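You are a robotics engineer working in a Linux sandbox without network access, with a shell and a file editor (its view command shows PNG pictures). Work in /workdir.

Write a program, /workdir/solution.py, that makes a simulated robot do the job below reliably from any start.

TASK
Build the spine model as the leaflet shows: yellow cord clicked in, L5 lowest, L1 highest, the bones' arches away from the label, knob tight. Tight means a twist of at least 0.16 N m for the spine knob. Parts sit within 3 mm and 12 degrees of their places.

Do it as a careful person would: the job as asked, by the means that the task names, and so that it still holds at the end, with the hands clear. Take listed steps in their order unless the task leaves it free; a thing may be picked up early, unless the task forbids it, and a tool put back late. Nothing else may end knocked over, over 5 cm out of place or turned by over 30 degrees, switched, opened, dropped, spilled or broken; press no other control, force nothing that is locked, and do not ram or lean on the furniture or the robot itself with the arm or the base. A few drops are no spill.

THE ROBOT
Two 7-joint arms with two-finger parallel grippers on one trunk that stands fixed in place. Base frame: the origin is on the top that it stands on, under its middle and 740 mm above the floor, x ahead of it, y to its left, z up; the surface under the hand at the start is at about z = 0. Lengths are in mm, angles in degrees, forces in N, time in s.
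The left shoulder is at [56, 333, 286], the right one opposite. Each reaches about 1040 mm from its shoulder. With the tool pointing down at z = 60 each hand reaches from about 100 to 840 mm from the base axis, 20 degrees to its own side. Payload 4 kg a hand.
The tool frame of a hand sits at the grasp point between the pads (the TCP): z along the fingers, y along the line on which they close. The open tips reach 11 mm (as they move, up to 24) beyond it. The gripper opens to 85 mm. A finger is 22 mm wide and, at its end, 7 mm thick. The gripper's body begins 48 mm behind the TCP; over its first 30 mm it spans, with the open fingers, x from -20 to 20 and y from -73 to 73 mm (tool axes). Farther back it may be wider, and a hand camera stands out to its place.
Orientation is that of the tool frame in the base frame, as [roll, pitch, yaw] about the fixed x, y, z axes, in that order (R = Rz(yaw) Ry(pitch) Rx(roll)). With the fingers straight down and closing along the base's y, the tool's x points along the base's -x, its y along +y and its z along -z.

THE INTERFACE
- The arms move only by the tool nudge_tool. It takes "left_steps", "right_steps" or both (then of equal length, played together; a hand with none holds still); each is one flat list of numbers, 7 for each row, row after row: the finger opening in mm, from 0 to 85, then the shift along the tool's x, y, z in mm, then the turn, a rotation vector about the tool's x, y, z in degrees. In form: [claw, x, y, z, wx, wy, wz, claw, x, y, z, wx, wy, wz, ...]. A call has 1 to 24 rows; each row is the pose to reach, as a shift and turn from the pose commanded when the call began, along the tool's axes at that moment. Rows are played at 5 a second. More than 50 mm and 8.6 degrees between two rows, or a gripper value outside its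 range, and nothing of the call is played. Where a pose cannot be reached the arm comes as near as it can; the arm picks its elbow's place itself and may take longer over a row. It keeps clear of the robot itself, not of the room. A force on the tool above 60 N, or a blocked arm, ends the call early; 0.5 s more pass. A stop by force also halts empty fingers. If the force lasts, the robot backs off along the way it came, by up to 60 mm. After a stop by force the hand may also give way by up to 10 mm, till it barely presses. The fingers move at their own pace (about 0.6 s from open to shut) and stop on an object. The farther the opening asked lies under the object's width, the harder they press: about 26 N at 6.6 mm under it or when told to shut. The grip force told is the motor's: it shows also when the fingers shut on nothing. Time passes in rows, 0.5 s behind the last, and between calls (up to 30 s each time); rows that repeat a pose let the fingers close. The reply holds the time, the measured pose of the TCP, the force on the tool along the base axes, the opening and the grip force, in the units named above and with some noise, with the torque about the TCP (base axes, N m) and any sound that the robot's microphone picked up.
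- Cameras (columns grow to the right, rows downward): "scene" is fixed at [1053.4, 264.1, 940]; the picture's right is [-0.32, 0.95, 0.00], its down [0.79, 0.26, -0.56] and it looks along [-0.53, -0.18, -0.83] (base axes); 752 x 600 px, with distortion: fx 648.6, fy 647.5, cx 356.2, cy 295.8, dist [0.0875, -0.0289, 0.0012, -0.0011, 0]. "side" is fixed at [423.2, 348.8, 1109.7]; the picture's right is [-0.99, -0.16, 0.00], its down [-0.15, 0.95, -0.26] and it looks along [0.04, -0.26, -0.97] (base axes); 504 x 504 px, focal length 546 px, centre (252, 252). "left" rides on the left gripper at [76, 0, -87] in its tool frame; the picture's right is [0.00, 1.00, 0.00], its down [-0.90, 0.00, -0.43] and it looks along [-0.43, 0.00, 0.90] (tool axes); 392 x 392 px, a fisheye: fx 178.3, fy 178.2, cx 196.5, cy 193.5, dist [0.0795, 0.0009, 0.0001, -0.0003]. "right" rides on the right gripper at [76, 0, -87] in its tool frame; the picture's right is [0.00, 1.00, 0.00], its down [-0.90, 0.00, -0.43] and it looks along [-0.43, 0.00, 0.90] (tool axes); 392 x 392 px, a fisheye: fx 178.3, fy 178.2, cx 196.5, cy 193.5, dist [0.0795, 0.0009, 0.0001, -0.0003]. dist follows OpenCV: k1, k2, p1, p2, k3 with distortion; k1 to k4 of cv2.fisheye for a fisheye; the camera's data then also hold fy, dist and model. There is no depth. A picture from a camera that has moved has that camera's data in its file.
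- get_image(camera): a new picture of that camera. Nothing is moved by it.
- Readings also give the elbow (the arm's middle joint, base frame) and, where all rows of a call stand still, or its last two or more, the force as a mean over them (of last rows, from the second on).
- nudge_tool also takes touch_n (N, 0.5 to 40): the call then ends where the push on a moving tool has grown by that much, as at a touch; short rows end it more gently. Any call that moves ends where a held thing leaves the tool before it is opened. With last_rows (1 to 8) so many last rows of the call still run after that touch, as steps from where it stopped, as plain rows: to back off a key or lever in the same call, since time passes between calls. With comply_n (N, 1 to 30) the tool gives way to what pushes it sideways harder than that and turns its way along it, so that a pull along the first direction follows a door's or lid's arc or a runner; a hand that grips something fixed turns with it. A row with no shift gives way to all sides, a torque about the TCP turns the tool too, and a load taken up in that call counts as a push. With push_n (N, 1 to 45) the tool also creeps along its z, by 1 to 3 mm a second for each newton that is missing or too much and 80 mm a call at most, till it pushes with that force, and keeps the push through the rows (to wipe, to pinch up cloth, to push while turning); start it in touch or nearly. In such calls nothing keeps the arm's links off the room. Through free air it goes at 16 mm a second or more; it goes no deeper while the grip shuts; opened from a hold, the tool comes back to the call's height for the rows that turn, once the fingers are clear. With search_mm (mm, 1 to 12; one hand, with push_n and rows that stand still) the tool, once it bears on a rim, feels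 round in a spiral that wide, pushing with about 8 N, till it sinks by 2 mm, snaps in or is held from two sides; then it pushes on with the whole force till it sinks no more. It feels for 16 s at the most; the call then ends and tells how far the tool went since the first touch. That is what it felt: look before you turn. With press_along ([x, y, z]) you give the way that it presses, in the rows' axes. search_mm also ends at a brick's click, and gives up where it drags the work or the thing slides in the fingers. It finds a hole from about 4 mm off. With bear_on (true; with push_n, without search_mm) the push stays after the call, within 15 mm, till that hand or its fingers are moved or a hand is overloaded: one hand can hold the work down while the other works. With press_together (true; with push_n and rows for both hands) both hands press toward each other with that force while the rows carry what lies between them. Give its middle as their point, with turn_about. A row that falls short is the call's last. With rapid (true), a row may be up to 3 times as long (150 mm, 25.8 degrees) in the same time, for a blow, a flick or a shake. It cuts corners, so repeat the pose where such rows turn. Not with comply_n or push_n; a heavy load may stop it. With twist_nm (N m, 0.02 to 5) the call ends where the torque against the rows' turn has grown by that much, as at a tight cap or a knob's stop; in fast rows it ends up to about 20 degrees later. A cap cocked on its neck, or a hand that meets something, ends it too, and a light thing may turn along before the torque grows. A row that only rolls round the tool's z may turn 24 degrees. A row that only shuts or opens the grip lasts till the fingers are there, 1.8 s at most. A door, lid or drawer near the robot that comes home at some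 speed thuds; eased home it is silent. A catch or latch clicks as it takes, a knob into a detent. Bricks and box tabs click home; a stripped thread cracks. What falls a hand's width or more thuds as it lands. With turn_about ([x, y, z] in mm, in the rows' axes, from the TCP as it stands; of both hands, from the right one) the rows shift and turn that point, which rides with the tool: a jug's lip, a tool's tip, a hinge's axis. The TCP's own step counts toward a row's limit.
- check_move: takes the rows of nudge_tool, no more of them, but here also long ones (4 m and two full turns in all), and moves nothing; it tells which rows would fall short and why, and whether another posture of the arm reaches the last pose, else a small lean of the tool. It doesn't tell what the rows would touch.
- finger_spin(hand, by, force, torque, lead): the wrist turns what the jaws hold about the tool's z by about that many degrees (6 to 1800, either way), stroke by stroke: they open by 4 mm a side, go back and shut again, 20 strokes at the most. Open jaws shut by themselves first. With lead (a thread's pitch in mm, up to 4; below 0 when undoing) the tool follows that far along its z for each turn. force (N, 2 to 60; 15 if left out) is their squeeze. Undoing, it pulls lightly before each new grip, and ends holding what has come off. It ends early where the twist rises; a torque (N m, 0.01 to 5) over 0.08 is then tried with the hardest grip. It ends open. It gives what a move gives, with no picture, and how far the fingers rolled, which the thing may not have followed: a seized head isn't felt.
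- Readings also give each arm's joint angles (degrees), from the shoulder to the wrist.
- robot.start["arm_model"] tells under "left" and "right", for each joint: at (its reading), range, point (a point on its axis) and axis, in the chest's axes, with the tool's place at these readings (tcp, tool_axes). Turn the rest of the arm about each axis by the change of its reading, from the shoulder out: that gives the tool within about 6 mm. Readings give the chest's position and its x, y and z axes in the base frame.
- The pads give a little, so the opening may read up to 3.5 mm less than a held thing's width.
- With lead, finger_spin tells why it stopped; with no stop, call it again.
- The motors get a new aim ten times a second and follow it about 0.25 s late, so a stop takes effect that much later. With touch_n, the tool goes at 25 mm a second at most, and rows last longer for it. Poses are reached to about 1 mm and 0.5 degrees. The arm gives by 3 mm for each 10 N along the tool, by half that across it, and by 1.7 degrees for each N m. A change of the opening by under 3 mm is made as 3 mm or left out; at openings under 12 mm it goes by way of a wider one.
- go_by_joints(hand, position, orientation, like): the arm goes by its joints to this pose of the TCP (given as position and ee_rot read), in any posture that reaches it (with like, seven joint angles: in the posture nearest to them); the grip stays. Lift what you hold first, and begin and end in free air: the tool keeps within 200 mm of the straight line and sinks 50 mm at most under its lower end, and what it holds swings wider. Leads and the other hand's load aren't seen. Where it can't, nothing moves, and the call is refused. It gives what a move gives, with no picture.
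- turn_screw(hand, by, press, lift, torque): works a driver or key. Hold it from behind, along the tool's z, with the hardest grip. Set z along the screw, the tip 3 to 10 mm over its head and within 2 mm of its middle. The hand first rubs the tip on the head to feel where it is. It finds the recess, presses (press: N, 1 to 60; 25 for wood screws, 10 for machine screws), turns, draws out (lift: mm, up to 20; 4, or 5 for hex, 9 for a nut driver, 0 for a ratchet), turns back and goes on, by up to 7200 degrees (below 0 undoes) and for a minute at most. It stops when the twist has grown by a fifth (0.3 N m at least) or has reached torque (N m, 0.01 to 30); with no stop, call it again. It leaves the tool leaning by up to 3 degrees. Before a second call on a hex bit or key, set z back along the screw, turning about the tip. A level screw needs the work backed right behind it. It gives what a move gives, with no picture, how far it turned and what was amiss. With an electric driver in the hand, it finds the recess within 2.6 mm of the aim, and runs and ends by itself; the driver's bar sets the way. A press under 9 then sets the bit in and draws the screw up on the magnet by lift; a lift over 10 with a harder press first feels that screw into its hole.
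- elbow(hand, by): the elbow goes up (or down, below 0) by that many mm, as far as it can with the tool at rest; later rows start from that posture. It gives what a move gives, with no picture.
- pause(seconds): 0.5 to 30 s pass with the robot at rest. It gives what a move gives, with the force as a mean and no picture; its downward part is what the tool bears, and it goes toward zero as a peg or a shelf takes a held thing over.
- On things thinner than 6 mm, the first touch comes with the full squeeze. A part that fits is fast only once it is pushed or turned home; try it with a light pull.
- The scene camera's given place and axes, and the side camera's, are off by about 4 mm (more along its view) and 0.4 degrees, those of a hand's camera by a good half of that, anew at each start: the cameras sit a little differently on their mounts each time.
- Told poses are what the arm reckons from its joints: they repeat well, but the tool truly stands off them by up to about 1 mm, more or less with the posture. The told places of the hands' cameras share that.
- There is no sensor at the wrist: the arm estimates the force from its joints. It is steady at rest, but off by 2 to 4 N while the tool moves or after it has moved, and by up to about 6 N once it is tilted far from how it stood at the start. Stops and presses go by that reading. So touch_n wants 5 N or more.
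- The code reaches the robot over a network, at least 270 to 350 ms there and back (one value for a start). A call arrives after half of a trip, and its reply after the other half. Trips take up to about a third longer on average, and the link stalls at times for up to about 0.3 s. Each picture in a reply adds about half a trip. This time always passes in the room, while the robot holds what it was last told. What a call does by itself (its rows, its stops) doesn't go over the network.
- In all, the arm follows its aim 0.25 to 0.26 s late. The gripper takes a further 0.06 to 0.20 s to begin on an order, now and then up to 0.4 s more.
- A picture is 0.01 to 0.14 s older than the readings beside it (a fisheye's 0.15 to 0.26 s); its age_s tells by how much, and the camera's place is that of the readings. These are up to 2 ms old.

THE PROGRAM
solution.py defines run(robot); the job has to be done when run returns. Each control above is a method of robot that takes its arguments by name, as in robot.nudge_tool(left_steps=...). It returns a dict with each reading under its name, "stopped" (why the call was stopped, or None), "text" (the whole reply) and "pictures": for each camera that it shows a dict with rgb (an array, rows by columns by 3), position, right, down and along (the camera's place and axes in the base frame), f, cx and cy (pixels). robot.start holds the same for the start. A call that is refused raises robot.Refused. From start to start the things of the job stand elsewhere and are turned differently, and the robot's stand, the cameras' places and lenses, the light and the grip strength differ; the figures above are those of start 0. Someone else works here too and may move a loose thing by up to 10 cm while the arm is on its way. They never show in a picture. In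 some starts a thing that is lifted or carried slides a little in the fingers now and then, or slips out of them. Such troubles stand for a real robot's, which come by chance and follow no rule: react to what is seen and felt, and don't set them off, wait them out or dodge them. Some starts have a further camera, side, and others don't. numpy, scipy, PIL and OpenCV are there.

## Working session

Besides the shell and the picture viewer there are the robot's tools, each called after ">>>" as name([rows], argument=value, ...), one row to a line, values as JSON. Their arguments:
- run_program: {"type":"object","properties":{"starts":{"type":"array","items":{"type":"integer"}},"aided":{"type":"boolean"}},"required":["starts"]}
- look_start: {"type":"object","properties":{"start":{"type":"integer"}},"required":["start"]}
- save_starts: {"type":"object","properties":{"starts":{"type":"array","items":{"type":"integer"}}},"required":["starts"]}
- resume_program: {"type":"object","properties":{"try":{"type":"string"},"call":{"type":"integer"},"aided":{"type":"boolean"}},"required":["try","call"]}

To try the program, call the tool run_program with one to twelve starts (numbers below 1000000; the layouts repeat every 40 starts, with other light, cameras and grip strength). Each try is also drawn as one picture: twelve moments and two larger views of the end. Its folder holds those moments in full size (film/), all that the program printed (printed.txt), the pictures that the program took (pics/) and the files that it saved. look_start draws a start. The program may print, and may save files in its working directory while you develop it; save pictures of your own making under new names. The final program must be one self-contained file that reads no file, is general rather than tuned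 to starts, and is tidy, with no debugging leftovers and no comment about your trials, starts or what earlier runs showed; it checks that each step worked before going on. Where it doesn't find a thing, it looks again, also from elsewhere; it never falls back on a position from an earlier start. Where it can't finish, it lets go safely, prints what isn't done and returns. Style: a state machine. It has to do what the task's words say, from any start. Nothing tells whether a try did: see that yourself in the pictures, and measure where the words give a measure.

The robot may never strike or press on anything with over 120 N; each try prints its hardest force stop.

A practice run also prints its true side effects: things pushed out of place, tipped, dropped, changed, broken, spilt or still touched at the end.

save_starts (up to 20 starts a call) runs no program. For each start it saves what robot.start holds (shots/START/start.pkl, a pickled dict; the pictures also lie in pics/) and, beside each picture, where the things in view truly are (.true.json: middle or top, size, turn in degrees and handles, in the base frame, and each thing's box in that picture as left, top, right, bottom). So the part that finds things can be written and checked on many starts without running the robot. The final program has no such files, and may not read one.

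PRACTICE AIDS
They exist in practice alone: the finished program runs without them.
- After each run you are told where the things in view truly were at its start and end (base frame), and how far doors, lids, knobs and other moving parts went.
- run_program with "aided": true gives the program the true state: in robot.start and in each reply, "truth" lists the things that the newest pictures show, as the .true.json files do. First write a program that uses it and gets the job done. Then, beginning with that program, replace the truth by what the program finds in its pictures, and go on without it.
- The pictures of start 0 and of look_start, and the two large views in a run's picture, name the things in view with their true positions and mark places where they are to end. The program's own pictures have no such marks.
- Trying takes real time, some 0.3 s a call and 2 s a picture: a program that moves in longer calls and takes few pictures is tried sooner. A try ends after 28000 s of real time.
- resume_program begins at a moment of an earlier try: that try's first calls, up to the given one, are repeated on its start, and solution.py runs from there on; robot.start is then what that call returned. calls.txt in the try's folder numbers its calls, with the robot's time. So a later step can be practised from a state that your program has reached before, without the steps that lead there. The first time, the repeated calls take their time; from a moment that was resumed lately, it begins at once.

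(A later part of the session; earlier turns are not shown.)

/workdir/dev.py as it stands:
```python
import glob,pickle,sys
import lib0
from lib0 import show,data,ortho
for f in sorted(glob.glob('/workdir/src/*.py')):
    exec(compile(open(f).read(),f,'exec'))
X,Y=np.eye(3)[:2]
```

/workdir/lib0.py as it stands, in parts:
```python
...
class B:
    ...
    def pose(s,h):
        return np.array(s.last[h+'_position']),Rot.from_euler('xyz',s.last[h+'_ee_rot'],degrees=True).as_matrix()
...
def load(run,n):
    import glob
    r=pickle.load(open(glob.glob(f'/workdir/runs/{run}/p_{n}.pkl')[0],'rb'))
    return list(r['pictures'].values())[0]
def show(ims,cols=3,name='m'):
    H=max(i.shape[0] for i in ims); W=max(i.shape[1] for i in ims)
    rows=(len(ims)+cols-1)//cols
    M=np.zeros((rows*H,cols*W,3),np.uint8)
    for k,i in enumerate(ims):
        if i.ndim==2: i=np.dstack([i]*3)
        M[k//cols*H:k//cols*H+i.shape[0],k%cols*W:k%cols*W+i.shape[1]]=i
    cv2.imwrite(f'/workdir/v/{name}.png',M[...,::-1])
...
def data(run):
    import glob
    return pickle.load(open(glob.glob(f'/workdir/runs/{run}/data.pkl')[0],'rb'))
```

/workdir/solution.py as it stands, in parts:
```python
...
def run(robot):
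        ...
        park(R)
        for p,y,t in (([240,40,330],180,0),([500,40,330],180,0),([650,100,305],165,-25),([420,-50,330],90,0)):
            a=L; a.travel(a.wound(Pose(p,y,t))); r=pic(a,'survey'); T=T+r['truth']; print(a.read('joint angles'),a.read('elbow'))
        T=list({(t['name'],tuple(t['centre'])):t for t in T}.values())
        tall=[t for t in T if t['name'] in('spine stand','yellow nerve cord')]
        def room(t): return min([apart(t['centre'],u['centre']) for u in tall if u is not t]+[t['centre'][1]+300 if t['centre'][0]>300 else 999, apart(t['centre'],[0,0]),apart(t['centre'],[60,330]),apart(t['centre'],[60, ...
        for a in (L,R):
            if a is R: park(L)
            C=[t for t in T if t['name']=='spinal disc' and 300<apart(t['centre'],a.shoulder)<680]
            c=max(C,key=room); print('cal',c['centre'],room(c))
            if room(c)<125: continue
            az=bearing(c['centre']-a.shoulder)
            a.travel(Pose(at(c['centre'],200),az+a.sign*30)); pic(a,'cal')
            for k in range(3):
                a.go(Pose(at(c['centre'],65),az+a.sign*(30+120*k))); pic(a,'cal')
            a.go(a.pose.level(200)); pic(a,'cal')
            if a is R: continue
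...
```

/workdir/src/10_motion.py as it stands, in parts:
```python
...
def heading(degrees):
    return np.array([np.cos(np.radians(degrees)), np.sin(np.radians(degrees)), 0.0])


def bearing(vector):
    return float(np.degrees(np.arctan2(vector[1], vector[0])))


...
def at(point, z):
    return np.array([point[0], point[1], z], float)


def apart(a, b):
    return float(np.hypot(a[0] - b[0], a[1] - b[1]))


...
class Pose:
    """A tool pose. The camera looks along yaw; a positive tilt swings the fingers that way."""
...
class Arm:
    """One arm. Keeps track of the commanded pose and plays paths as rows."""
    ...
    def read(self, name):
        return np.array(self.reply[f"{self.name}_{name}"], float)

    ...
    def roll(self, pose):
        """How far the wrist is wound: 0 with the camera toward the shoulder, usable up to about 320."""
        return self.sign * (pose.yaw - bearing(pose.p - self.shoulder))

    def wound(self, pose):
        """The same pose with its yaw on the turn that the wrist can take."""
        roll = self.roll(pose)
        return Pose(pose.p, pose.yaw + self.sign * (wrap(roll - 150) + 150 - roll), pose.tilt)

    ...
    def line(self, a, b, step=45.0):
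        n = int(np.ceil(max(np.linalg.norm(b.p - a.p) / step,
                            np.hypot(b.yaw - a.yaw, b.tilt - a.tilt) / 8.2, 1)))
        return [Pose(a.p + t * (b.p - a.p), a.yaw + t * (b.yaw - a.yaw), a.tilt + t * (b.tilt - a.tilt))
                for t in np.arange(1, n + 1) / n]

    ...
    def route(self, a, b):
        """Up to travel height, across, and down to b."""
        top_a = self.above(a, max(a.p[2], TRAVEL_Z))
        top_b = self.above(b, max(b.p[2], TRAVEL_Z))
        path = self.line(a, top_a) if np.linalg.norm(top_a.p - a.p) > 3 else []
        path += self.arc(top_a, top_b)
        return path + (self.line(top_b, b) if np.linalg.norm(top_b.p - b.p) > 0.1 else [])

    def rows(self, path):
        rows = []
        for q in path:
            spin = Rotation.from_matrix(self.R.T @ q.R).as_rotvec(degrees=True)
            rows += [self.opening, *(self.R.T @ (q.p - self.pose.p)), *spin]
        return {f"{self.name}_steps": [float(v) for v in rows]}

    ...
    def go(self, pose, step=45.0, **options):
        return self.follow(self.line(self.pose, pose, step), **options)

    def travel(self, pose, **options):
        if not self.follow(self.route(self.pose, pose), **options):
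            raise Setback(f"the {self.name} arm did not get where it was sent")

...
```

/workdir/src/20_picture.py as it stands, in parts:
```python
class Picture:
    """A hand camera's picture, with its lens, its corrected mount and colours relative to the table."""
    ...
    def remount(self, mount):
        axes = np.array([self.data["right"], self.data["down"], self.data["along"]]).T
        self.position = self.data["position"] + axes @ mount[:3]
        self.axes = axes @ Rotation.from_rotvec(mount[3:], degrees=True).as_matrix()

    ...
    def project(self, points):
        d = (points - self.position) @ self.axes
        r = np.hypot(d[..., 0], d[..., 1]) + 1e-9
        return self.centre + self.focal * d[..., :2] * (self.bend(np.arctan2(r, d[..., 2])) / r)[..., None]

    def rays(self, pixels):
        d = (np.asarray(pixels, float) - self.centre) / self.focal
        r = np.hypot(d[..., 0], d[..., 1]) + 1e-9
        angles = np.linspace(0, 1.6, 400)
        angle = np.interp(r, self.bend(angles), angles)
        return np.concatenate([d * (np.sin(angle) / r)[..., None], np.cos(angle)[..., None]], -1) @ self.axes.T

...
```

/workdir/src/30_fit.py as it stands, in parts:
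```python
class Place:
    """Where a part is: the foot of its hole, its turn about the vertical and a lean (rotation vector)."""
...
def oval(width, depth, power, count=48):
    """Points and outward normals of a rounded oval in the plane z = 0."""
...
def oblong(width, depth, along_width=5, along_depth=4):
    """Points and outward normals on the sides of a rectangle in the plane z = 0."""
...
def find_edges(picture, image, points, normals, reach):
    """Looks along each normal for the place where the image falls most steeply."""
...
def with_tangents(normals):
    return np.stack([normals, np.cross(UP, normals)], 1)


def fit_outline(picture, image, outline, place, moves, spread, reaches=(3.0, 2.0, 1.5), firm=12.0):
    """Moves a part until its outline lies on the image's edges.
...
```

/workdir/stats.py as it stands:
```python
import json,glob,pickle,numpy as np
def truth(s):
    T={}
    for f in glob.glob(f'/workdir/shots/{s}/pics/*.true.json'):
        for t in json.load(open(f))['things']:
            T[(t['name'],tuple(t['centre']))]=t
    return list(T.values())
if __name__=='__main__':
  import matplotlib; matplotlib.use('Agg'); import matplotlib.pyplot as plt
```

View /workdir/v/m.png

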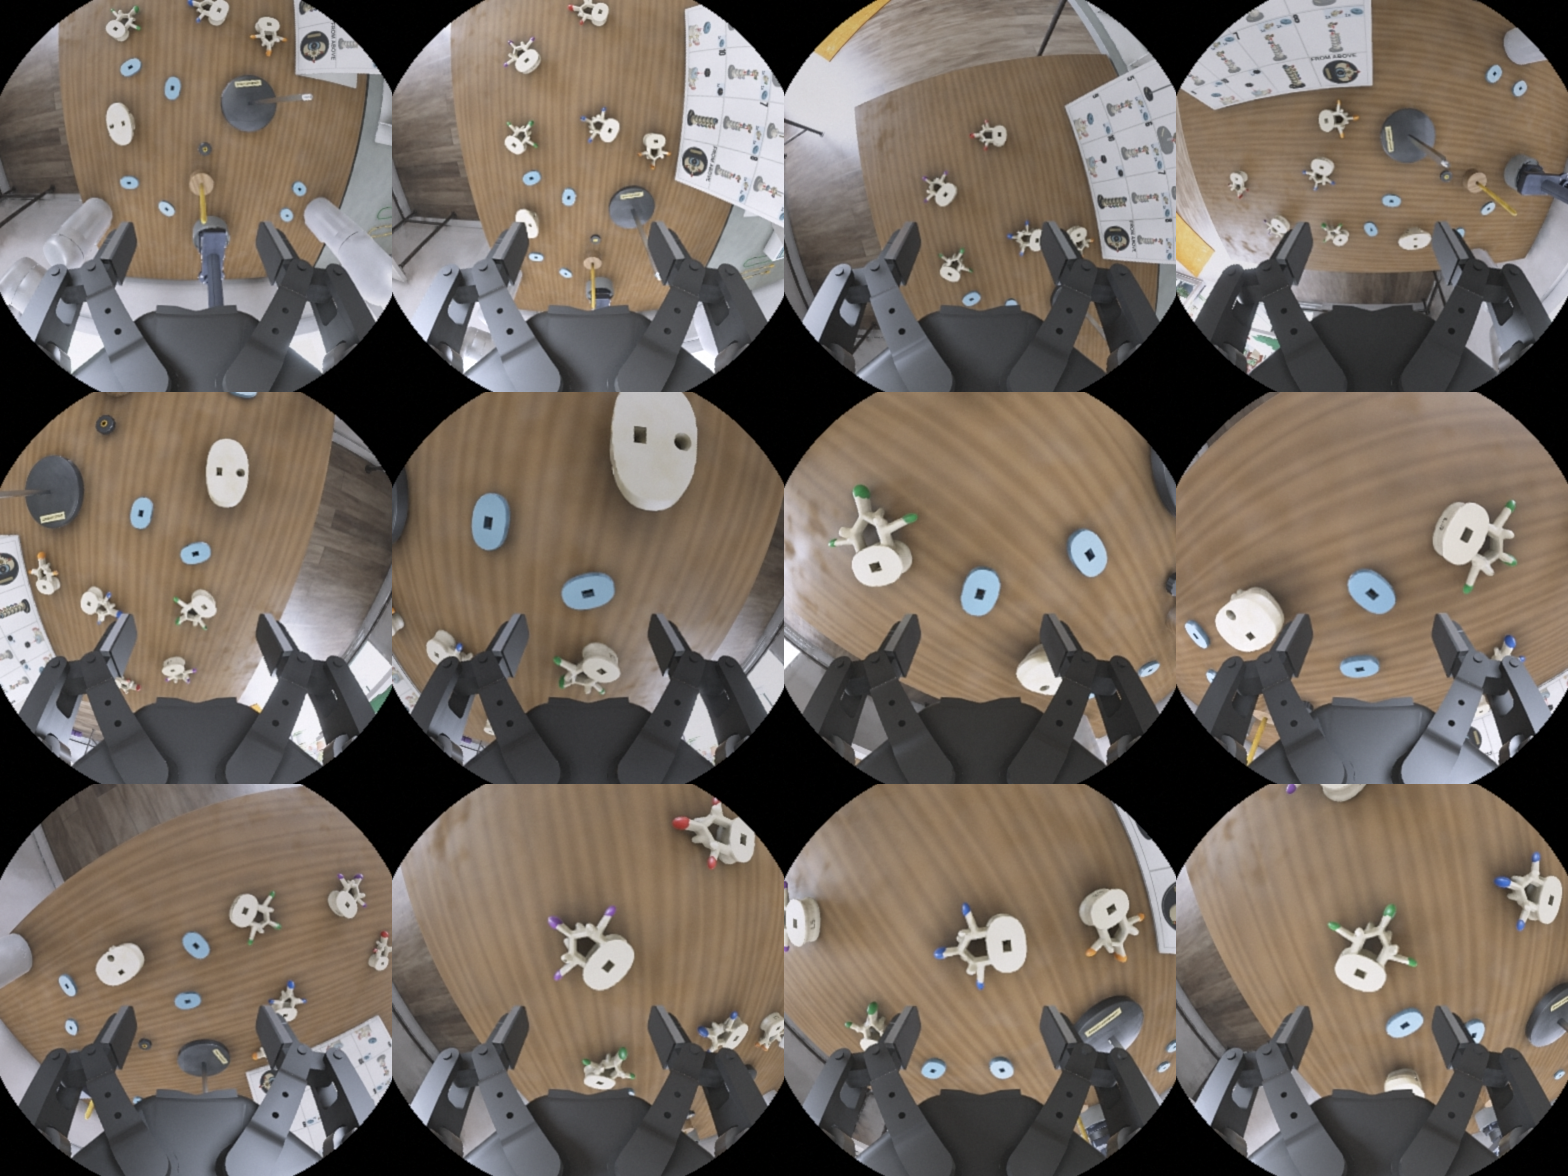

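```bash
cd /workdir; cat > /tmp/a.py <<'E'
from dev import *
def disc_outline(eye,W=48.6,Dp=32.6,pw=2.5):
    rim,out=oval(W,Dp,pw)
    rim[:,2]=9
    far=((eye-rim)*out).sum(1)<0.12*eye[2]
    hole,n=oblong(10.6,7.6); hole[:,2]=9
    return np.r_[rim[far],hole],with_tangents(np.r_[out[far],-n])
def centre_guess(P,t):
    return Place(at(t['centre'],0),t['yaw'])
for s in (0,3,6,10,100012,2007):
    D=data(f'010_start{s}')
    for arm in ('left','right'):
        V=[d for d in D if d['arm']==arm and d['tag']=='cal']
        if not V: continue
        obs=[]
        for k,d in enumerate(V):
            P=Picture(d['pic'],np.zeros(6))
            for j,t in enumerate(d['truth']):
                if t['name']!='spinal disc': continue
                pl=centre_guess(P,t)
                uv=P.project(pl([[0,0,9],[30,0,9],[-30,0,9],[0,25,9],[0,-25,9]]))
                if not (np.all(uv>5) and np.all(uv<387) and P.clear[uv[:,1].astype(int),uv[:,0].astype(int)].all()): continue
                v=pl.p-P.position
                if np.linalg.norm(v)>380 or -v[2]/np.linalg.norm(v)<0.65: continue
                f,q,x=fit_outline(P,P.rgb[...,2],disc_outline,pl,ON_TABLE,[4,4,5],reaches=(4,3,2,1.5))
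                if q>0.7: obs.append((k,tuple(t['centre']),P,f,t))
        keys=sorted({o[1] for o in obs})
        L=np.array([[0,0,9.],[12,0,9],[-12,0,9]])
        def res(x):
            r=[]
            for k,key,P,f,t,px in O:
                i=keys.index(key); P.remount(x[:6])
                pl=Place([x[6+3*i],x[7+3*i],0],x[8+3*i])
                r.append((P.project(pl(L))-px).ravel()*np.linalg.norm(pl.p-P.position)**.5/12)
            return np.r_[np.concatenate(r)/0.4,x[:3]/2.5,x[3:6]/0.3]
        O=[(*o,o[2].project(o[3](L))) for o in obs]
        x0=np.r_[np.zeros(6),np.concatenate([[k[0],k[1],[o[4]['yaw'] for o in obs if o[1]==k][0]] for k in keys])]
        r=least_squares(res,x0,loss='soft_l1')
        C=np.linalg.inv(r.jac.T@r.jac)
        print(s,arm,len(obs),'mount',np.round(r.x[:6],2),'sd',np.round(np.sqrt(np.diag(C))[:6],2),'rms',np.round(np.sqrt(np.mean(r.fun[:-6]**2))*.4,2))
        print('    err',np.round((r.x-x0)[6:].reshape(-1,3),1).tolist())
        pickle.dump(r.x[:6],open(f'/workdir/runs/010_start{s}/mount_{arm}.pkl','wb'))
E
python - < /tmp/a.py
```

```text
0 left 12 mount [-0.88  1.89  3.16 -0.19  0.23  0.11] sd [0.49 0.24 0.59 0.07 0.16 0.31] rms 0.19
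    err [[1.0, 0.5, -0.4], [1.6, 1.1, 0.4], [0.1, 0.3, 0.6]]
0 right 13 mount [ 0.89  1.17  1.1  -0.22 -0.15 -0.09] sd [0.5  0.22 0.53 0.06 0.15 0.29] rms 0.26
    err [[0.7, -0.4, -1.4], [0.8, 0.8, 0.2], [-0.6, -0.5, 0.6]]
3 left 9 mount [ 0.02 -0.73  2.07 -0.12  0.25  0.11] sd [0.54 0.34 0.91 0.1  0.17 0.31] rms 0.24
    err [[0.4, 0.5, 0.2], [0.1, 0.2, -0.7]]
3 right 10 mount [ 1.18  3.06  0.07 -0.13  0.17  0.05] sd [0.49 0.29 0.76 0.08 0.15 0.28] rms 0.24
    err [[2.2, 1.8, 1.5], [0.7, 2.1, 1.1], [0.2, 0.7, 0.1]]
6 left 5 mount [-0.72 -2.72  0.84 -0.54  0.18  0.09] sd [0.54 0.59 1.46 0.17 0.17 0.3 ] rms 0.1
    err [[0.3, -0.2, -0.4]]
6 right 13 mount [-0.94  1.78  0.82 -0.16  0.04  0.03] sd [0.44 0.28 0.7  0.08 0.14 0.27] rms 0.23
    err [[1.2, 0.2, -1.3], [0.7, 1.1, -1.4], [0.2, -0.2, 0.5], [0.7, -0.2, 0.3]]
10 left 14 mount [ 2.25  0.46 -0.45 -0.5   0.09 -0.01] sd [0.44 0.26 0.58 0.07 0.14 0.27] rms 0.26
    err [[0.2, 0.8, 0.7], [0.2, -0.3, -0.6], [0.2, 0.5, 1.6], [-0.2, -0.1, 1.3]]
10 right 13 mount [ 0.49  1.01 -0.04 -0.49 -0.12 -0.07] sd [0.45 0.32 0.79 0.09 0.14 0.28] rms 0.16
    err [[0.8, 0.7, -0.0], [0.7, 1.2, 0.1], [0.1, 0.2, -1.5], [-0.2, 0.3, 0.3], [-0.2, 0.3, 0.3]]
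100012 left 9 mount [-1.05 -1.46  1.24 -0.48  0.01  0.02] sd [0.46 0.35 0.81 0.09 0.14 0.27] rms 0.34
    err [[-0.0, -0.0, -0.8], [0.2, -0.1, 0.7], [-0.0, 0.5, -0.4]]
100012 right 12 mount [ 4.42  0.25  2.14 -0.3  -0.21 -0.13] sd [0.51 0.27 0.7  0.08 0.16 0.32] rms 0.18
    err [[-0.1, 0.1, 1.2], [-0.2, 0.1, -0.3], [0.5, -0.0, -1.6], [0.0, -0.4, 0.2], [0.3, 0.4, 0.2]]
2007 left 11 mount [ 2.57  0.14  2.75 -0.02 -0.02 -0.05] sd [0.44 0.26 0.61 0.08 0.14 0.27] rms 0.22
    err [[0.0, 0.0, -0.2], [-0.0, -0.6, -0.4], [1.1, -1.0, -1.0]]
2007 right 8 mount [-2.64  0.7  -4.71 -0.06  0.11  0.1 ] sd [0.87 0.52 0.82 0.12 0.17 0.3 ] rms 0.31
    err [[1.5, 0.6, 2.3], [0.4, -0.9, -0.8], [-0.4, 1.4, -2.6], [-0.3, 1.7, -1.4]]
```

```bash
cd /workdir; cat >> dev.py <<'E'
def cpic(run,d):
    return Picture(d['pic'],pickle.load(open(glob.glob(f'/workdir/runs/{run}/mount_{d["arm"]}.pkl')[0],'rb')))
def cortho(P,pl,z,x0,x1,y0,y1,res,grid=10):
    a=np.arange(x0,x1,res); b=np.arange(y1,y0,-res)
    L=np.stack(np.broadcast_arrays(a[None,:],b[:,None],z),-1)
    uv=P.project(pl(L)).astype(np.float32)
    im=cv2.remap(np.ascontiguousarray(P.data['rgb']),uv[...,0],uv[...,1],cv2.INTER_CUBIC)
    if grid:
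        for g in np.arange(np.ceil(x0/grid)*grid,x1,grid):
            for h in np.arange(np.ceil(y0/grid)*grid,y1,grid):
                cv2.circle(im,(int(round((g-x0)/res)),int(round((y1-h)/res))),1 if (g or h) else 3,(255,0,0),-1)
    return im
LEVEL={(88,86):5,(84,86):4,(90,85):3,(82,85):2,(74,84):1}
def level(t): return LEVEL[tuple(int(v) for v in t['size'][:2])]
E
cat > /tmp/a.py <<'E'
from dev import *
by={}
for s in (0,3,6,10,100012,2007):
    D=data(f'010_start{s}')
    for d in D:
        if d['tag']!='vertebra': continue
        P=cpic(f'010_start{s}',d)
        t=min([t for t in d['truth'] if t['name']=='vertebra'],key=lambda t:apart(t['centre'],d['tool'][0]))
        pl=Place(at(t['centre'],0),t['yaw'])
        by.setdefault(level(t),[]).append((s,P,pl))
print({k:len(v) for k,v in by.items()})
ims=[]
for k in sorted(by):
    for s,P,pl in by[k][:2]:
        im=cortho(P,pl,24,-50,50,-50,50,0.25); e=pl.R.T@(P.position-pl.p)
        cv2.putText(im,f'L{k} {np.round(e)}',(5,20),0,.6,(255,255,0)); ims.append(im)
show(ims,4)
E
python - < /tmp/a.py
```

```text
{4: 4, 3: 5, 2: 6, 5: 4, 1: 1}
```

View /workdir/v/m.png

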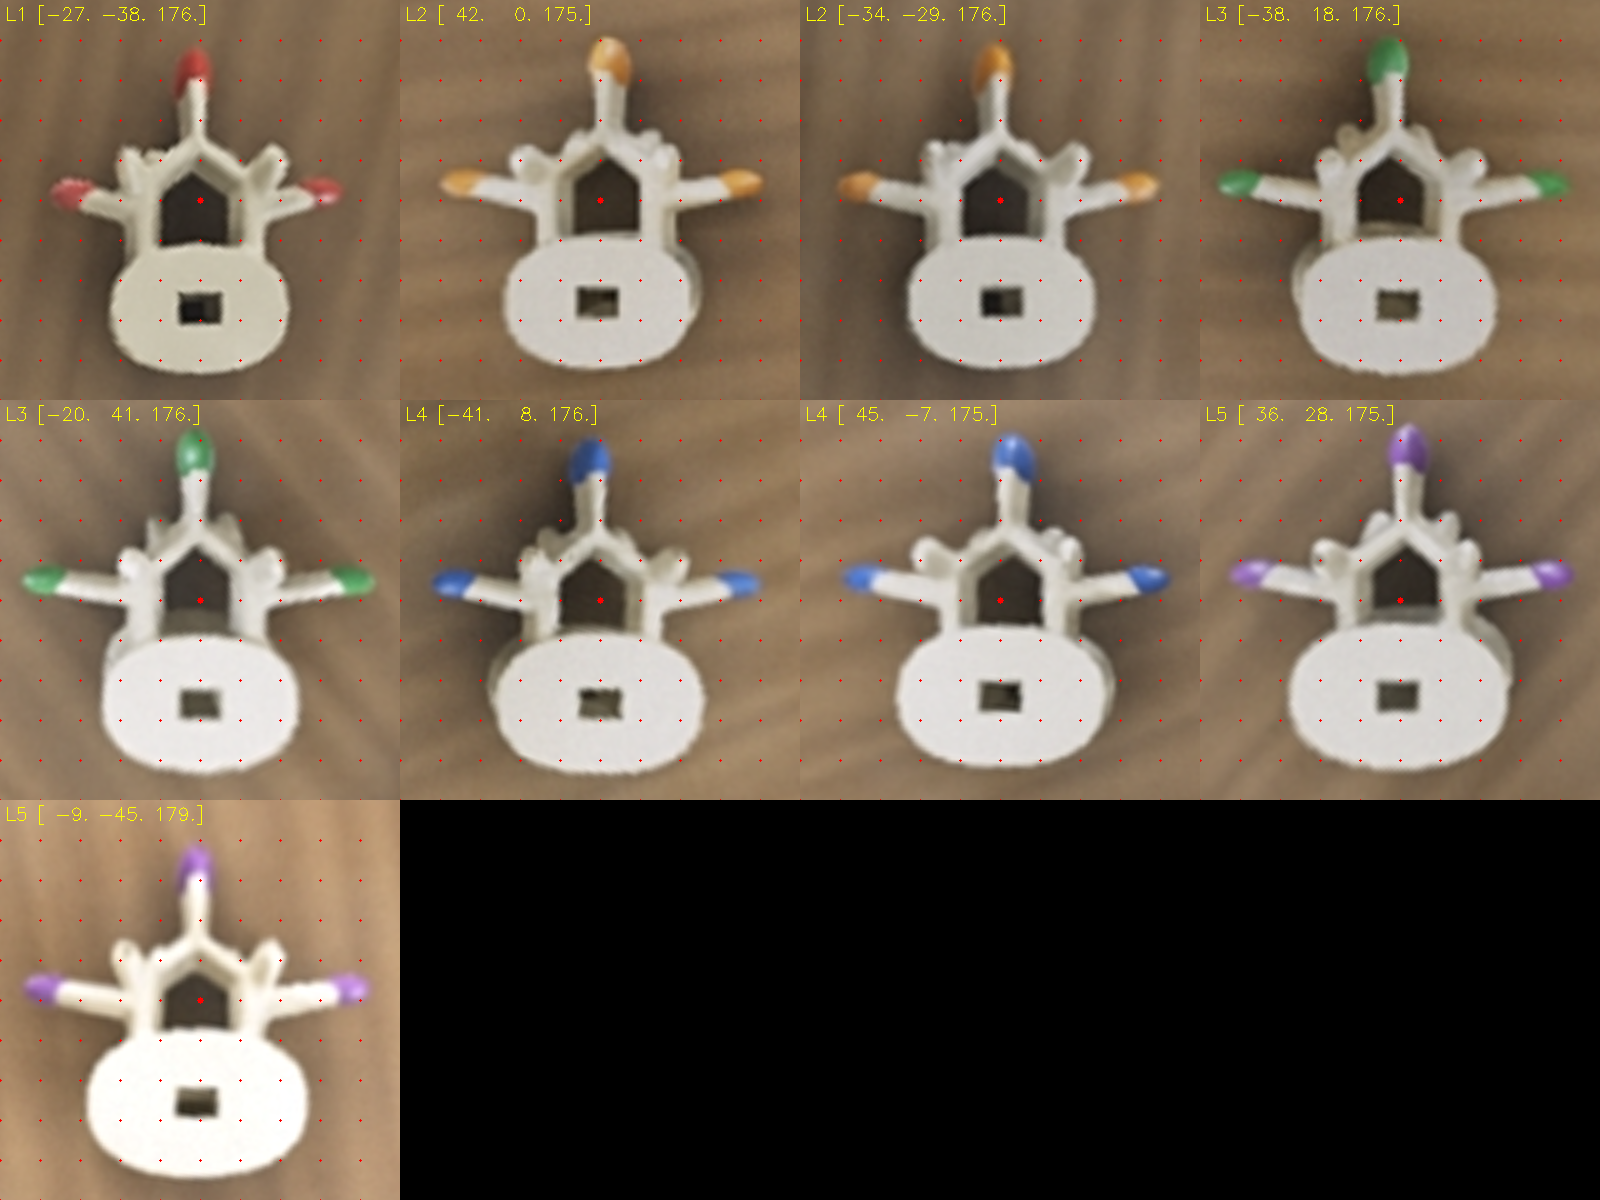

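```bash
cd /workdir; cat > /tmp/a.py <<'E'
from dev import *
W={1:44,2:46.9,3:49.8,4:52.7,5:55.6}; DP={1:32,2:33,3:34,4:35,5:36}
def body(w,dp,pw=2.5):
  def outline(eye):
    rim,out=oval(w,dp,pw)
    rim[:,2]=24
    far=(((eye-rim)*out).sum(1)<0.08*eye[2])&(rim[:,1]<0.25*dp)
    hole,n=oblong(10.6,7.6); hole[:,2]=24
    return np.r_[rim[far],hole],with_tangents(np.r_[out[far],-n])
  return outline
obs={}
rad={}
for s in (0,3,6,10,100012,2007):
    D=data(f'010_start{s}')
    for d in D:
        if d['tag'] not in('vertebra','cal'): continue
        try: P=cpic(f'010_start{s}',d)
        except IndexError: continue
        for t in d['truth']:
            if t['name']!='vertebra': continue
            k=level(t)
            pl=Place(at(t['centre'],0),t['yaw']); pl=Place(pl([0,-(t['size'][1]-DP[k])/2,0]),t['yaw'])
            uv=P.project(pl([[0,70,9],[50,30,9],[-50,30,9],[0,-25,9]]))
            if not (np.all(uv>5) and np.all(uv<387) and P.clear[uv[:,1].astype(int),uv[:,0].astype(int)].all()): continue
            v=pl.p-P.position
            if np.linalg.norm(v)>260: continue
            f,q,x=fit_outline(P,P.rgb[...,2],body(W[k],DP[k]),pl,ON_TABLE,[4,4,5],reaches=(3,2,1.5))
            if d['tag']=='vertebra' and np.linalg.norm(v)<200: print(s,k,round(q,2),np.round(f.R.T@(f.p-pl.p),1),round(x[2],1))
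            # radial residuals
            rim,out=oval(W[k],DP[k],2.5,24); rim[:,2]=24
            eye=f.R.T@(P.position-f.p); far=(((eye-rim)*out).sum(1)<0.08*eye[2])
            e,ac,st=find_edges(P,P.rgb[...,2],f(rim),with_tangents(out)@f.R.T,2)
            H=(P.hit(e,24)-f.p)@f.R; r=((H-rim)*out).sum(1); r[~far]=np.nan
            if np.linalg.norm(v)<200: rad.setdefault(k,[]).append(r)
            sat=P.rgb.max(2)-P.rgb.min(2)
            rgb=P.rgb/ (P.rgb.sum(2,keepdims=True)+1)
            r_,b_=P.red,P.blue
            score={1:r_-0.25,2:-b_-0.15,3:-r_-0.55,4:b_-0.65,5:np.minimum(b_-0.55,r_+.2)}[k]
            for name,L in (('T+',[t['size'][0]/2-6,29,15]),('T-',[6-t['size'][0]/2,29,15]),('S',[0,t['size'][1]-DP[k]/2-6,14])):
                c=P.project(f(L)); m=(np.linalg.norm(P.pixels-c,axis=2)<12*178/np.linalg.norm(v))*(score>0)
                if m.sum()>8: obs.setdefault((k,name),[]).append((eye,P.rays(P.pixels[m].mean(0))@f.R))
np.set_printoptions(linewidth=200,suppress=True)
for k in sorted(rad): print(k,np.round(np.nanmedian(rad[k],0),1))
for key in sorted(obs):
    A=np.zeros((3,3)); b=np.zeros(3)
    for e,dv in obs[key]:
        M=np.eye(3)-np.outer(dv,dv); A+=M; b+=M@e
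    x=np.linalg.lstsq(A,b,rcond=None)[0]
    print(key,len(obs[key]),np.round(x,1),np.round(np.sqrt(np.mean([np.sum(np.cross(x-e,dv)**2) for e,dv in obs[key]])),1))
E
python - < /tmp/a.py 2>&1 | grep -v Warn
```

```text
0 4 0.96 [-0.2 -0.2  0. ] -1.5
0 3 0.98 [-0.7 -0.7  0. ] -0.8
0 2 1.0 [-0.6  0.6  0. ] 0.5
3 5 1.0 [-0.5  1.1  0. ] 0.5
3 4 0.95 [0.2 1.6 0. ] 0.4
3 3 1.0 [-0.1 -0.3  0. ] -0.7
3 2 0.98 [0.3 0.7 0. ] -0.0
6 3 0.98 [-0.5 -0.   0. ] -0.9
6 2 1.0 [-0.4  2.9  0. ] -0.5
6 2 1.0 [-0.6  0.9  0. ] -1.0
10 5 0.94 [-0.9 -0.6  0. ] 0.0
10 4 1.0 [ 0.3 -0.7  0. ] 0.6
10 3 1.0 [-1.1 -0.2  0. ] -0.4
10 2 1.0 [1.1 0.1 0. ] 0.3
100012 5 1.0 [ 0.3 -0.1  0. ] 0.8
100012 4 1.0 [ 0.  -0.2  0. ] 0.2
100012 3 1.0 [-0.   0.2  0. ] 0.4
100012 2 1.0 [0.2 0.  0. ] 0.0
100012 1 1.0 [-0.2 -1.1  0. ] 1.3
2007 5 1.0 [-0.6  0.3  0. ] -0.1
2007 2 1.0 [0.  1.1 0. ] -0.5
1 [ 0.   0.1 -0.2  2.6 -0.1  0.1  0.3  0.1  0.7 -0.2 -0.1  0.   0.1 -0.1  0.2  0.  -0.2 -0.1  0.1 -0.1  0.  -0.1  0.1  0.1]
2 [ 0.1  0.  -0.1  0.7 -0.4  0.1  0.  -0.1 -0.3 -0.1 -0.1 -0.1 -0.  -0.1 -0.2 -0.3 -0.3  0.   0.1 -0.2 -0.2 -0.2 -0.1  0.2]
3 [-0.1 -0.4 -0.3 -0.1 -0.1  0.2  0.2 -0.4 -0.4 -0.5 -0.4 -0.3 -0.3 -0.3 -0.4 -0.2  0.   0.3  0.3  0.  -0.3 -0.4 -0.3 -0.1]
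4 [-0.2 -0.5  0.7 -0.2 -0.1  0.2  0.  -0.5 -0.3 -0.4 -0.5 -0.4 -0.5 -0.5 -0.4 -0.2 -0.1  0.   0.1 -0.  -0.2 -0.4 -0.5 -0.7]
5 [-0.2 -0.3 -0.6 -0.   0.6  0.5  0.4  0.1 -0.1 -0.5 -0.5 -0.4 -0.4 -0.6 -0.5 -0.1  0.1  0.3  0.3  0.1 -0.3 -0.5 -0.6 -0.4]
(1, 'S') 2 [ 0.6 63.  15.7] 0.9
(1, 'T+') 2 [32.7 30.3 22. ] 0.1
(1, 'T-') 2 [-31.7  28.9  22.6] 0.7
(2, 'S') 11 [ 0.2 63.7 13.3] 1.8
(2, 'T+') 12 [36.9 30.5 18.7] 1.5
(2, 'T-') 12 [-36.1  30.3  19.4] 1.3
(3, 'S') 9 [ 0.4 63.8 12.4] 1.6
(3, 'T+') 9 [40.4 29.9 18.9] 1.1
(3, 'T-') 7 [-39.9  29.6  19.4] 1.3
(4, 'S') 8 [ 0.4 62.2 11.5] 1.5
(4, 'T+') 8 [37.  29.7 20. ] 1.0
(4, 'T-') 5 [-38.6  29.3  16.5] 1.4
(5, 'S') 10 [-0.2 63.4 13.8] 1.6
(5, 'T+') 8 [39.1 29.7 20.4] 1.1
(5, 'T-') 10 [-39.8  30.   19.5] 0.8
```

```bash
cd /workdir; cat > /tmp/a.py <<'E'
from dev import *
from stats import truth
im=np.full((900,1200,3),255,np.uint8)
def px(p): return (int(p[0]+100),int(450-p[1]))
col={'spine stand':(0,0,0),'sacrum':(150,100,0),'spinal disc':(0,120,255),'vertebra':(0,170,0),'yellow nerve cord':(230,200,0),'spine knob':(255,0,0)}
for s in range(40):
    T=truth(s)
    for t in T:
        if t['name'] in col: cv2.circle(im,px(t['centre']),4,col[t['name']],-1)
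    st=pickle.load(open(f'shots/{s}/start.pkl','rb'))
    if s<6: print(st['chest position'],np.array(st['arm_model']['left']['point'][:2]),len(T))
for y in (330,-330):
    for r in (46,245,650,726,890): cv2.circle(im,px((60,y)),r,(120,120,120) if y>0 else (255,150,150),1)
cv2.circle(im,px((0,0)),45,(0,0,0),1)
show([im],1)
print(st['arm_model']['left'])
# min gaps
mins={}
for s in range(40):
    T=[t for t in truth(s) if t['name'] in col]
    for a in T:
        for b in T:
            if a is not b:
                k=tuple(sorted((a['name'][-6:],b['name'][-6:]))); mins[k]=min(mins.get(k,999),round(apart(a['centre'],b['centre'])))
print(mins)
E
python - < /tmp/a.py 2>&1 | grep -v Warn
```

```text
[0.0, -0.1, 285.7] [[  60.   330.  -128.3]
 [  55.6  333.1    0. ]] 16
[-0.1, -0.1, 285.8] [[  60.   330.  -128.3]
 [  62.8  334.6    0. ]] 16
[0.1, 0.0, 286.0] [[  60.   330.  -128.3]
 [  63.5  325.9    0. ]] 16
[-0.1, -0.1, 285.8] [[  60.   330.  -128.3]
 [  60.   335.4    0. ]] 16
[0.0, 0.1, 286.0] [[  60.   330.  -128.3]
 [  63.9  326.4    0. ]] 16
[-0.0, -0.1, 285.8] [[  60.   330.  -128.3]
 [  64.7  327.3    0. ]] 16
{'at': [-45.21, 36.62, -82.6, 95.3, 36.73, 81.18, 137.93], 'range': [[-175.0, 175.0], [-126.0, 126.0], [-175.0, 175.0], [2.0, 145.0], [-175.0, 175.0], [-117.0, 117.0], [-175.0, 175.0]], 'point': [[60.0, 330.0, -128.3], [56.2, 333.8, 0.0], [140.1, 427.3, 168.9], [225.5, 512.2, 341.5], [375.6, 370.1, 313.9], [453.3, 299.9, 297.9], [453.5, 299.5, 130.5]], 'axis': [[0.0, 0.0, -1.0], [-0.7097, 0.7045, 0.0], [0.4202, 0.4234, 0.8026], [0.4693, 0.6557, -0.5915], [0.7346, -0.6616, -0.1506], [0.6692, 0.7431, -0.0003], [0.0018, -0.0021, -1.0]], 'slides': [False, False, False, False, False, False, False], 'tcp': [453.7, 299.2, -11.6], 'tool_axes': [[-1.0, -0.0012, -0.0018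], [-0.0012, 1.0, -0.0021], [0.0018, -0.0021, -1.0]]}
{(' stand', 'sacrum'): 127, (' stand', 'l disc'): 101, (' stand', 'rtebra'): 128, (' stand', 'e cord'): 150, (' stand', 'e knob'): 142, ('l disc', 'sacrum'): 78, ('rtebra', 'sacrum'): 112, ('e cord', 'sacrum'): 102, ('e knob', 'sacrum'): 89, ('l disc', 'rtebra'): 86, ('l disc', 'l disc'): 53, ('e cord', 'l disc'): 73, ('e knob', 'l disc'): 56, ('rtebra', 'rtebra'): 111, ('e cord', 'rtebra'): 159, ('e knob', 'rtebra'): 89, ('e cord', 'e knob'): 80}
```

View /workdir/v/m.png

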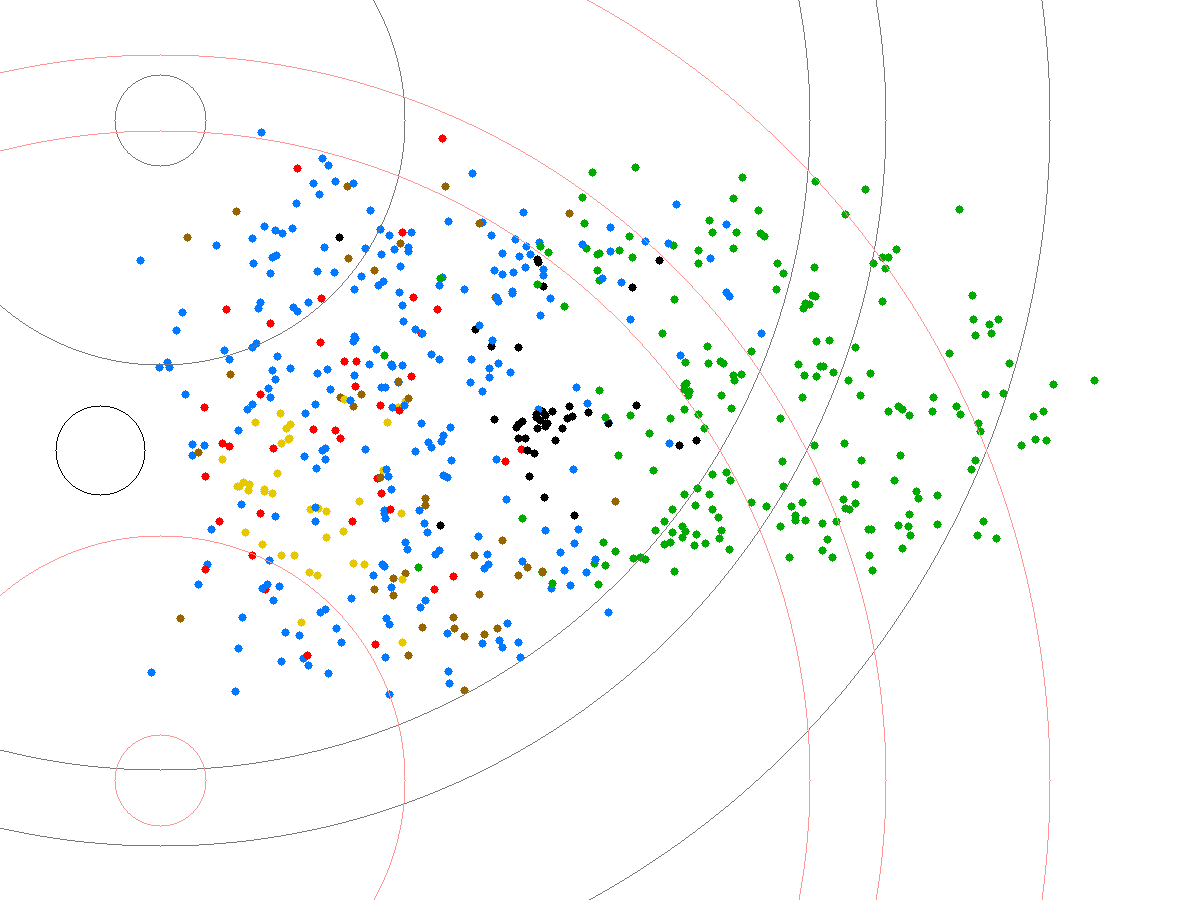

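```bash
cd /workdir; cat > solution.py <<'E'
exec(open('/workdir/src/10_motion.py').read())
import pickle,sys
sys.path.insert(0,'/workdir')
from stats import truth
def run(robot):
    L,R=Arm(robot,'left'),Arm(robot,'right')
    def park(a): a.travel(a.wound(Pose([230,a.sign*520,340],a.sign*120)))
    for a in (L,R): a.go(a.pose.level(max(a.pose.p[2],330)))
    park(R); park(L)
    out=[]
    def chk(a,path):
        if len(path) > 24:
            path = [path[int(round(i))] for i in np.linspace(0, len(path) - 1, 25)[1:]]
        try: return robot.check_move(**a.rows(path))['text']
        except robot.Refused as e: return 'fall short refused '+str(e)
    for s in range(40):
        for t in truth(s):
            c=t['centre']; n=t['name']
            if n in('vertebra','cord block'): continue
            if n!='spine stand' and c[0]>170 and min(apart(c,L.shoulder),apart(c,R.shoulder))>270: continue
            z={'spinal disc':22,'sacrum':33,'spine knob':24,'yellow nerve cord':185,'spine stand':270}[n]
            for a in (L,R):
                r=apart(c,a.shoulder)
                if r<200 or r>730: continue
                for k in range(4):
                    q=a.wound(Pose(at(c,z),t['yaw']+90*k))
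                    a.opening=62 if k%2 or n=='sacrum' else 45
                    txt=chk(a,a.route(a.pose,q))
                    out.append((s,n,c,a.name,k,round(r),round(a.roll(q)),txt))
        pickle.dump(out,open('data.pkl','wb'))
    print(len(out))
E
```

```text
(no output)
```

>>> run_program(starts=[0])

```text
start 0: the program ran to its end; ended at 402 s after 1160 calls; force stops 0; side effects: none; picture: runs/011_start0/film.png
truly, at the start (base frame, mm): spine stand middle [375.0, 121.0, 121.0], turned -82.0 degrees; sacrum middle [240.0, 53.0, 18.0], turned -172.0 degrees; spinal disc middle [69.0, 83.0, 5.0], turned -74.0 degrees; vertebra middle [744.0, 7.0, 15.0], turned -169.0 degrees; spinal disc middle [98.0, -134.0, 5.0], turned -164.0 degrees; vertebra middle [582.0, -87.0, 15.0], turned 155.0 degrees; spinal disc middle [153.0, 187.0, 5.0], turned 62.0 degrees; vertebra middle [584.0, 65.0, 15.0], turned 180.0 degrees; spinal disc middle [445.0, -80.0, 5.0], turned 148.0 degrees; vertebra middle [633.0, 202.0, 15.0], turned -12.0 degrees; spinal disc middle [347.0, -183.0, 5.0], turned -108.0 degrees; vertebra middle [871.0, -19.0, 15.0], turned -45.0 degrees; spinal disc middle [341.0, 9.0, 5.0], turned -4.0 degrees; yellow nerve cord middle [209.0, -122.0, 96.0], turned -87.0 degrees; spine knob middle [277.0, -28.0, 8.0], turned 160.0 degrees; leaflet middle [657.0, -276.0, 133.0], turned 176.0 degrees
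truly, at the end (base frame, mm): spine stand middle [375.0, 121.0, 121.0], turned -82.0 degrees; sacrum middle [240.0, 53.0, 18.0], turned -172.0 degrees; spinal disc middle [69.0, 83.0, 5.0], turned -74.0 degrees; vertebra middle [744.0, 7.0, 15.0], turned -169.0 degrees; spinal disc middle [98.0, -134.0, 5.0], turned -164.0 degrees; vertebra middle [582.0, -87.0, 15.0], turned 155.0 degrees; spinal disc middle [153.0, 187.0, 5.0], turned 62.0 degrees; vertebra middle [584.0, 65.0, 15.0], turned 180.0 degrees; spinal disc middle [445.0, -80.0, 5.0], turned 148.0 degrees; vertebra middle [633.0, 202.0, 15.0], turned -12.0 degrees; spinal disc middle [347.0, -183.0, 5.0], turned -108.0 degrees; vertebra middle [871.0, -19.0, 15.0], turned -45.0 degrees; spinal disc middle [341.0, 9.0, 5.0], turned -4.0 degrees; yellow nerve cord middle [209.0, -122.0, 96.0], turned -87.0 degrees; spine knob middle [277.0, -28.0, 8.0], turned 160.0 degrees; lead chart middle [490.0, -559.0, 89.0], turned 0.0 degrees
1156
```

```bash
cd /workdir; cat > /tmp/a.py <<'E'
from dev import *
import collections,re
O=data('011_start0')
by=collections.defaultdict(list)
for s,n,c,arm,k,r,roll,txt in O: by[(s,n,tuple(c[:2]))].append((arm,k,r,roll,'fall short' not in txt,txt))
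for key,v in by.items():
    ok=[(a[0]+str(k)) for a,k,r,roll,g,t in v if g]
    if key[1]=='spine stand':
        if len(ok)<8: print(key,ok,{a[0]:r for a,k,r,*_ in v})
    elif len(ok)<4: print(key,ok,{a[0]:r for a,k,r,*_ in v})
c=collections.Counter(re.sub(r'[-\d.]+','#',t)[:260] for *_,t in O)
for k,n in c.most_common(12): print(n,k)
im=np.full((900,700,3),255,np.uint8)
ims=[]
for arm in('left','right'):
    im=np.full((760,700,3),255,np.uint8)
    def px(p): return (int(p[0]+50),int(380-p[1]))
    for s,n,c,a,k,r,roll,txt in O:
        if a!=arm: continue
        yaw=bearing(np.array(c)-[60,330*(1 if a=='left' else -1),0])+roll*(1 if a=='left' else -1)
        cv2.line(im,px(c),px(np.array(c)-7*heading(yaw)),(255,0,0) if 'fall short' in txt else (0,170,0),2)
    for p in((0,0),(60,330),(60,-330)): cv2.circle(im,px(p),46,(0,0,0),1)
    ims.append(im)
show(ims,2)
E
python - < /tmp/a.py 2>&1 | grep -v Warn
```

```text
(0, 'spinal disc', (153.0, 187.0)) [] {'r': 525}
(1, 'spinal disc', (161.0, 318.0)) [] {'r': 656}
(3, 'spinal disc', (135.0, -241.0)) [] {'l': 576}
(3, 'spinal disc', (152.0, 212.0)) [] {'r': 550}
(3, 'spinal disc', (51.0, -222.0)) [] {'l': 552}
(4, 'spine stand', (559.0, 190.0)) ['l0', 'l1', 'l2', 'l3'] {'l': 518, 'r': 721}
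(10, 'spinal disc', (67.0, 88.0)) ['l1', 'r1'] {'l': 242, 'r': 418}
(11, 'spinal disc', (182.0, 217.0)) [] {'r': 561}
(12, 'sacrum', (136.0, 239.0)) [] {'r': 574}
(12, 'spine knob', (105.0, -26.0)) ['l2', 'r2'] {'l': 359, 'r': 307}
(16, 'sacrum', (87.0, 213.0)) [] {'r': 544}
(16, 'spinal disc', (172.0, 193.0)) [] {'r': 535}
(17, 'spinal disc', (116.0, 205.0)) [] {'r': 538}
(20, 'spinal disc', (176.0, 195.0)) [] {'r': 538}
(26, 'spine stand', (532.0, 163.0)) ['l0', 'l1', 'l2', 'l3'] {'l': 501, 'r': 683}
(26, 'spinal disc', (192.0, 222.0)) [] {'r': 568}
(28, 'sacrum', (98.0, -2.0)) ['l3', 'r3'] {'l': 334, 'r': 330}
(28, 'spinal disc', (175.0, 220.0)) [] {'r': 562}
(35, 'spinal disc', (85.0, 56.0)) ['r1'] {'l': 275, 'r': 387}
(35, 'spine knob', (197.0, 282.0)) [] {'r': 627}
(36, 'spinal disc', (170.0, 177.0)) ['r0'] {'r': 519}
(37, 'spinal disc', (164.0, 224.0)) [] {'r': 564}
(39, 'spinal disc', (40.0, 190.0)) [] {'r': 520}
961 every row is in reach
33 right hand would fall short: row # (row #: the arm would meet the other arm; short by # mm and # degrees; another posture of the arm reaches the last pose)
16 left hand would fall short: row #, # (row #: joint # at its end (# is at the shoulder); short by # mm and # degrees; no clear posture reaches the last pose from here; it does with the tool turned by [#, #, #] degrees about the base axes)
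15 right hand would fall short: row #, # (row #: joint # at its end (# is at the shoulder); short by # mm and # degrees; no clear posture reaches the last pose from here; it does with the tool turned by [#, #, #] degrees about the base axes)
14 left hand would fall short: row # (row #: the arm would meet the robot's body; short by # mm and # degrees; another posture of the arm reaches the last pose)
14 right hand would fall short: row # (row #: joint # at its end (# is at the shoulder); short by # mm and # degrees; no clear posture reaches the last pose from here; it does with the tool turned by [#, #, #] degrees about the base axes)
13 right hand would fall short: row # (row #: the arm would meet the robot's body; short by # mm and # degrees; no clear posture reaches the last pose from here; it does with the tool turned by [#, #, #] degrees about the base axes)
9 left hand would fall short: row # (row #: the arm would meet the robot's body; short by # mm and # degrees; no clear posture reaches the last pose from here; it does with the tool turned by [#, #, #] degrees about the base axes)
7 left hand would fall short: row #, # (row #: the arm would meet the robot's body; short by # mm and # degrees; no clear posture reaches the last pose from here; it does with the tool turned by [#, #, #] degrees about the base axes)
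6 left hand would fall short: row # (row #: the arm would meet the robot's body; short by # mm and # degrees; no clear posture reaches the last pose from here)
4 right hand would fall short: row #, #, #, #, #, # (row #: the arm would meet the other arm; short by # mm and # degrees; no clear posture reaches the last pose from here; it does with the tool turned by [#, #, #] degrees about the base axes)
4 right hand would fall short: row # (row #: the arm would meet the robot's body; short by # mm and # degrees; no clear posture reaches the last pose from here)
```

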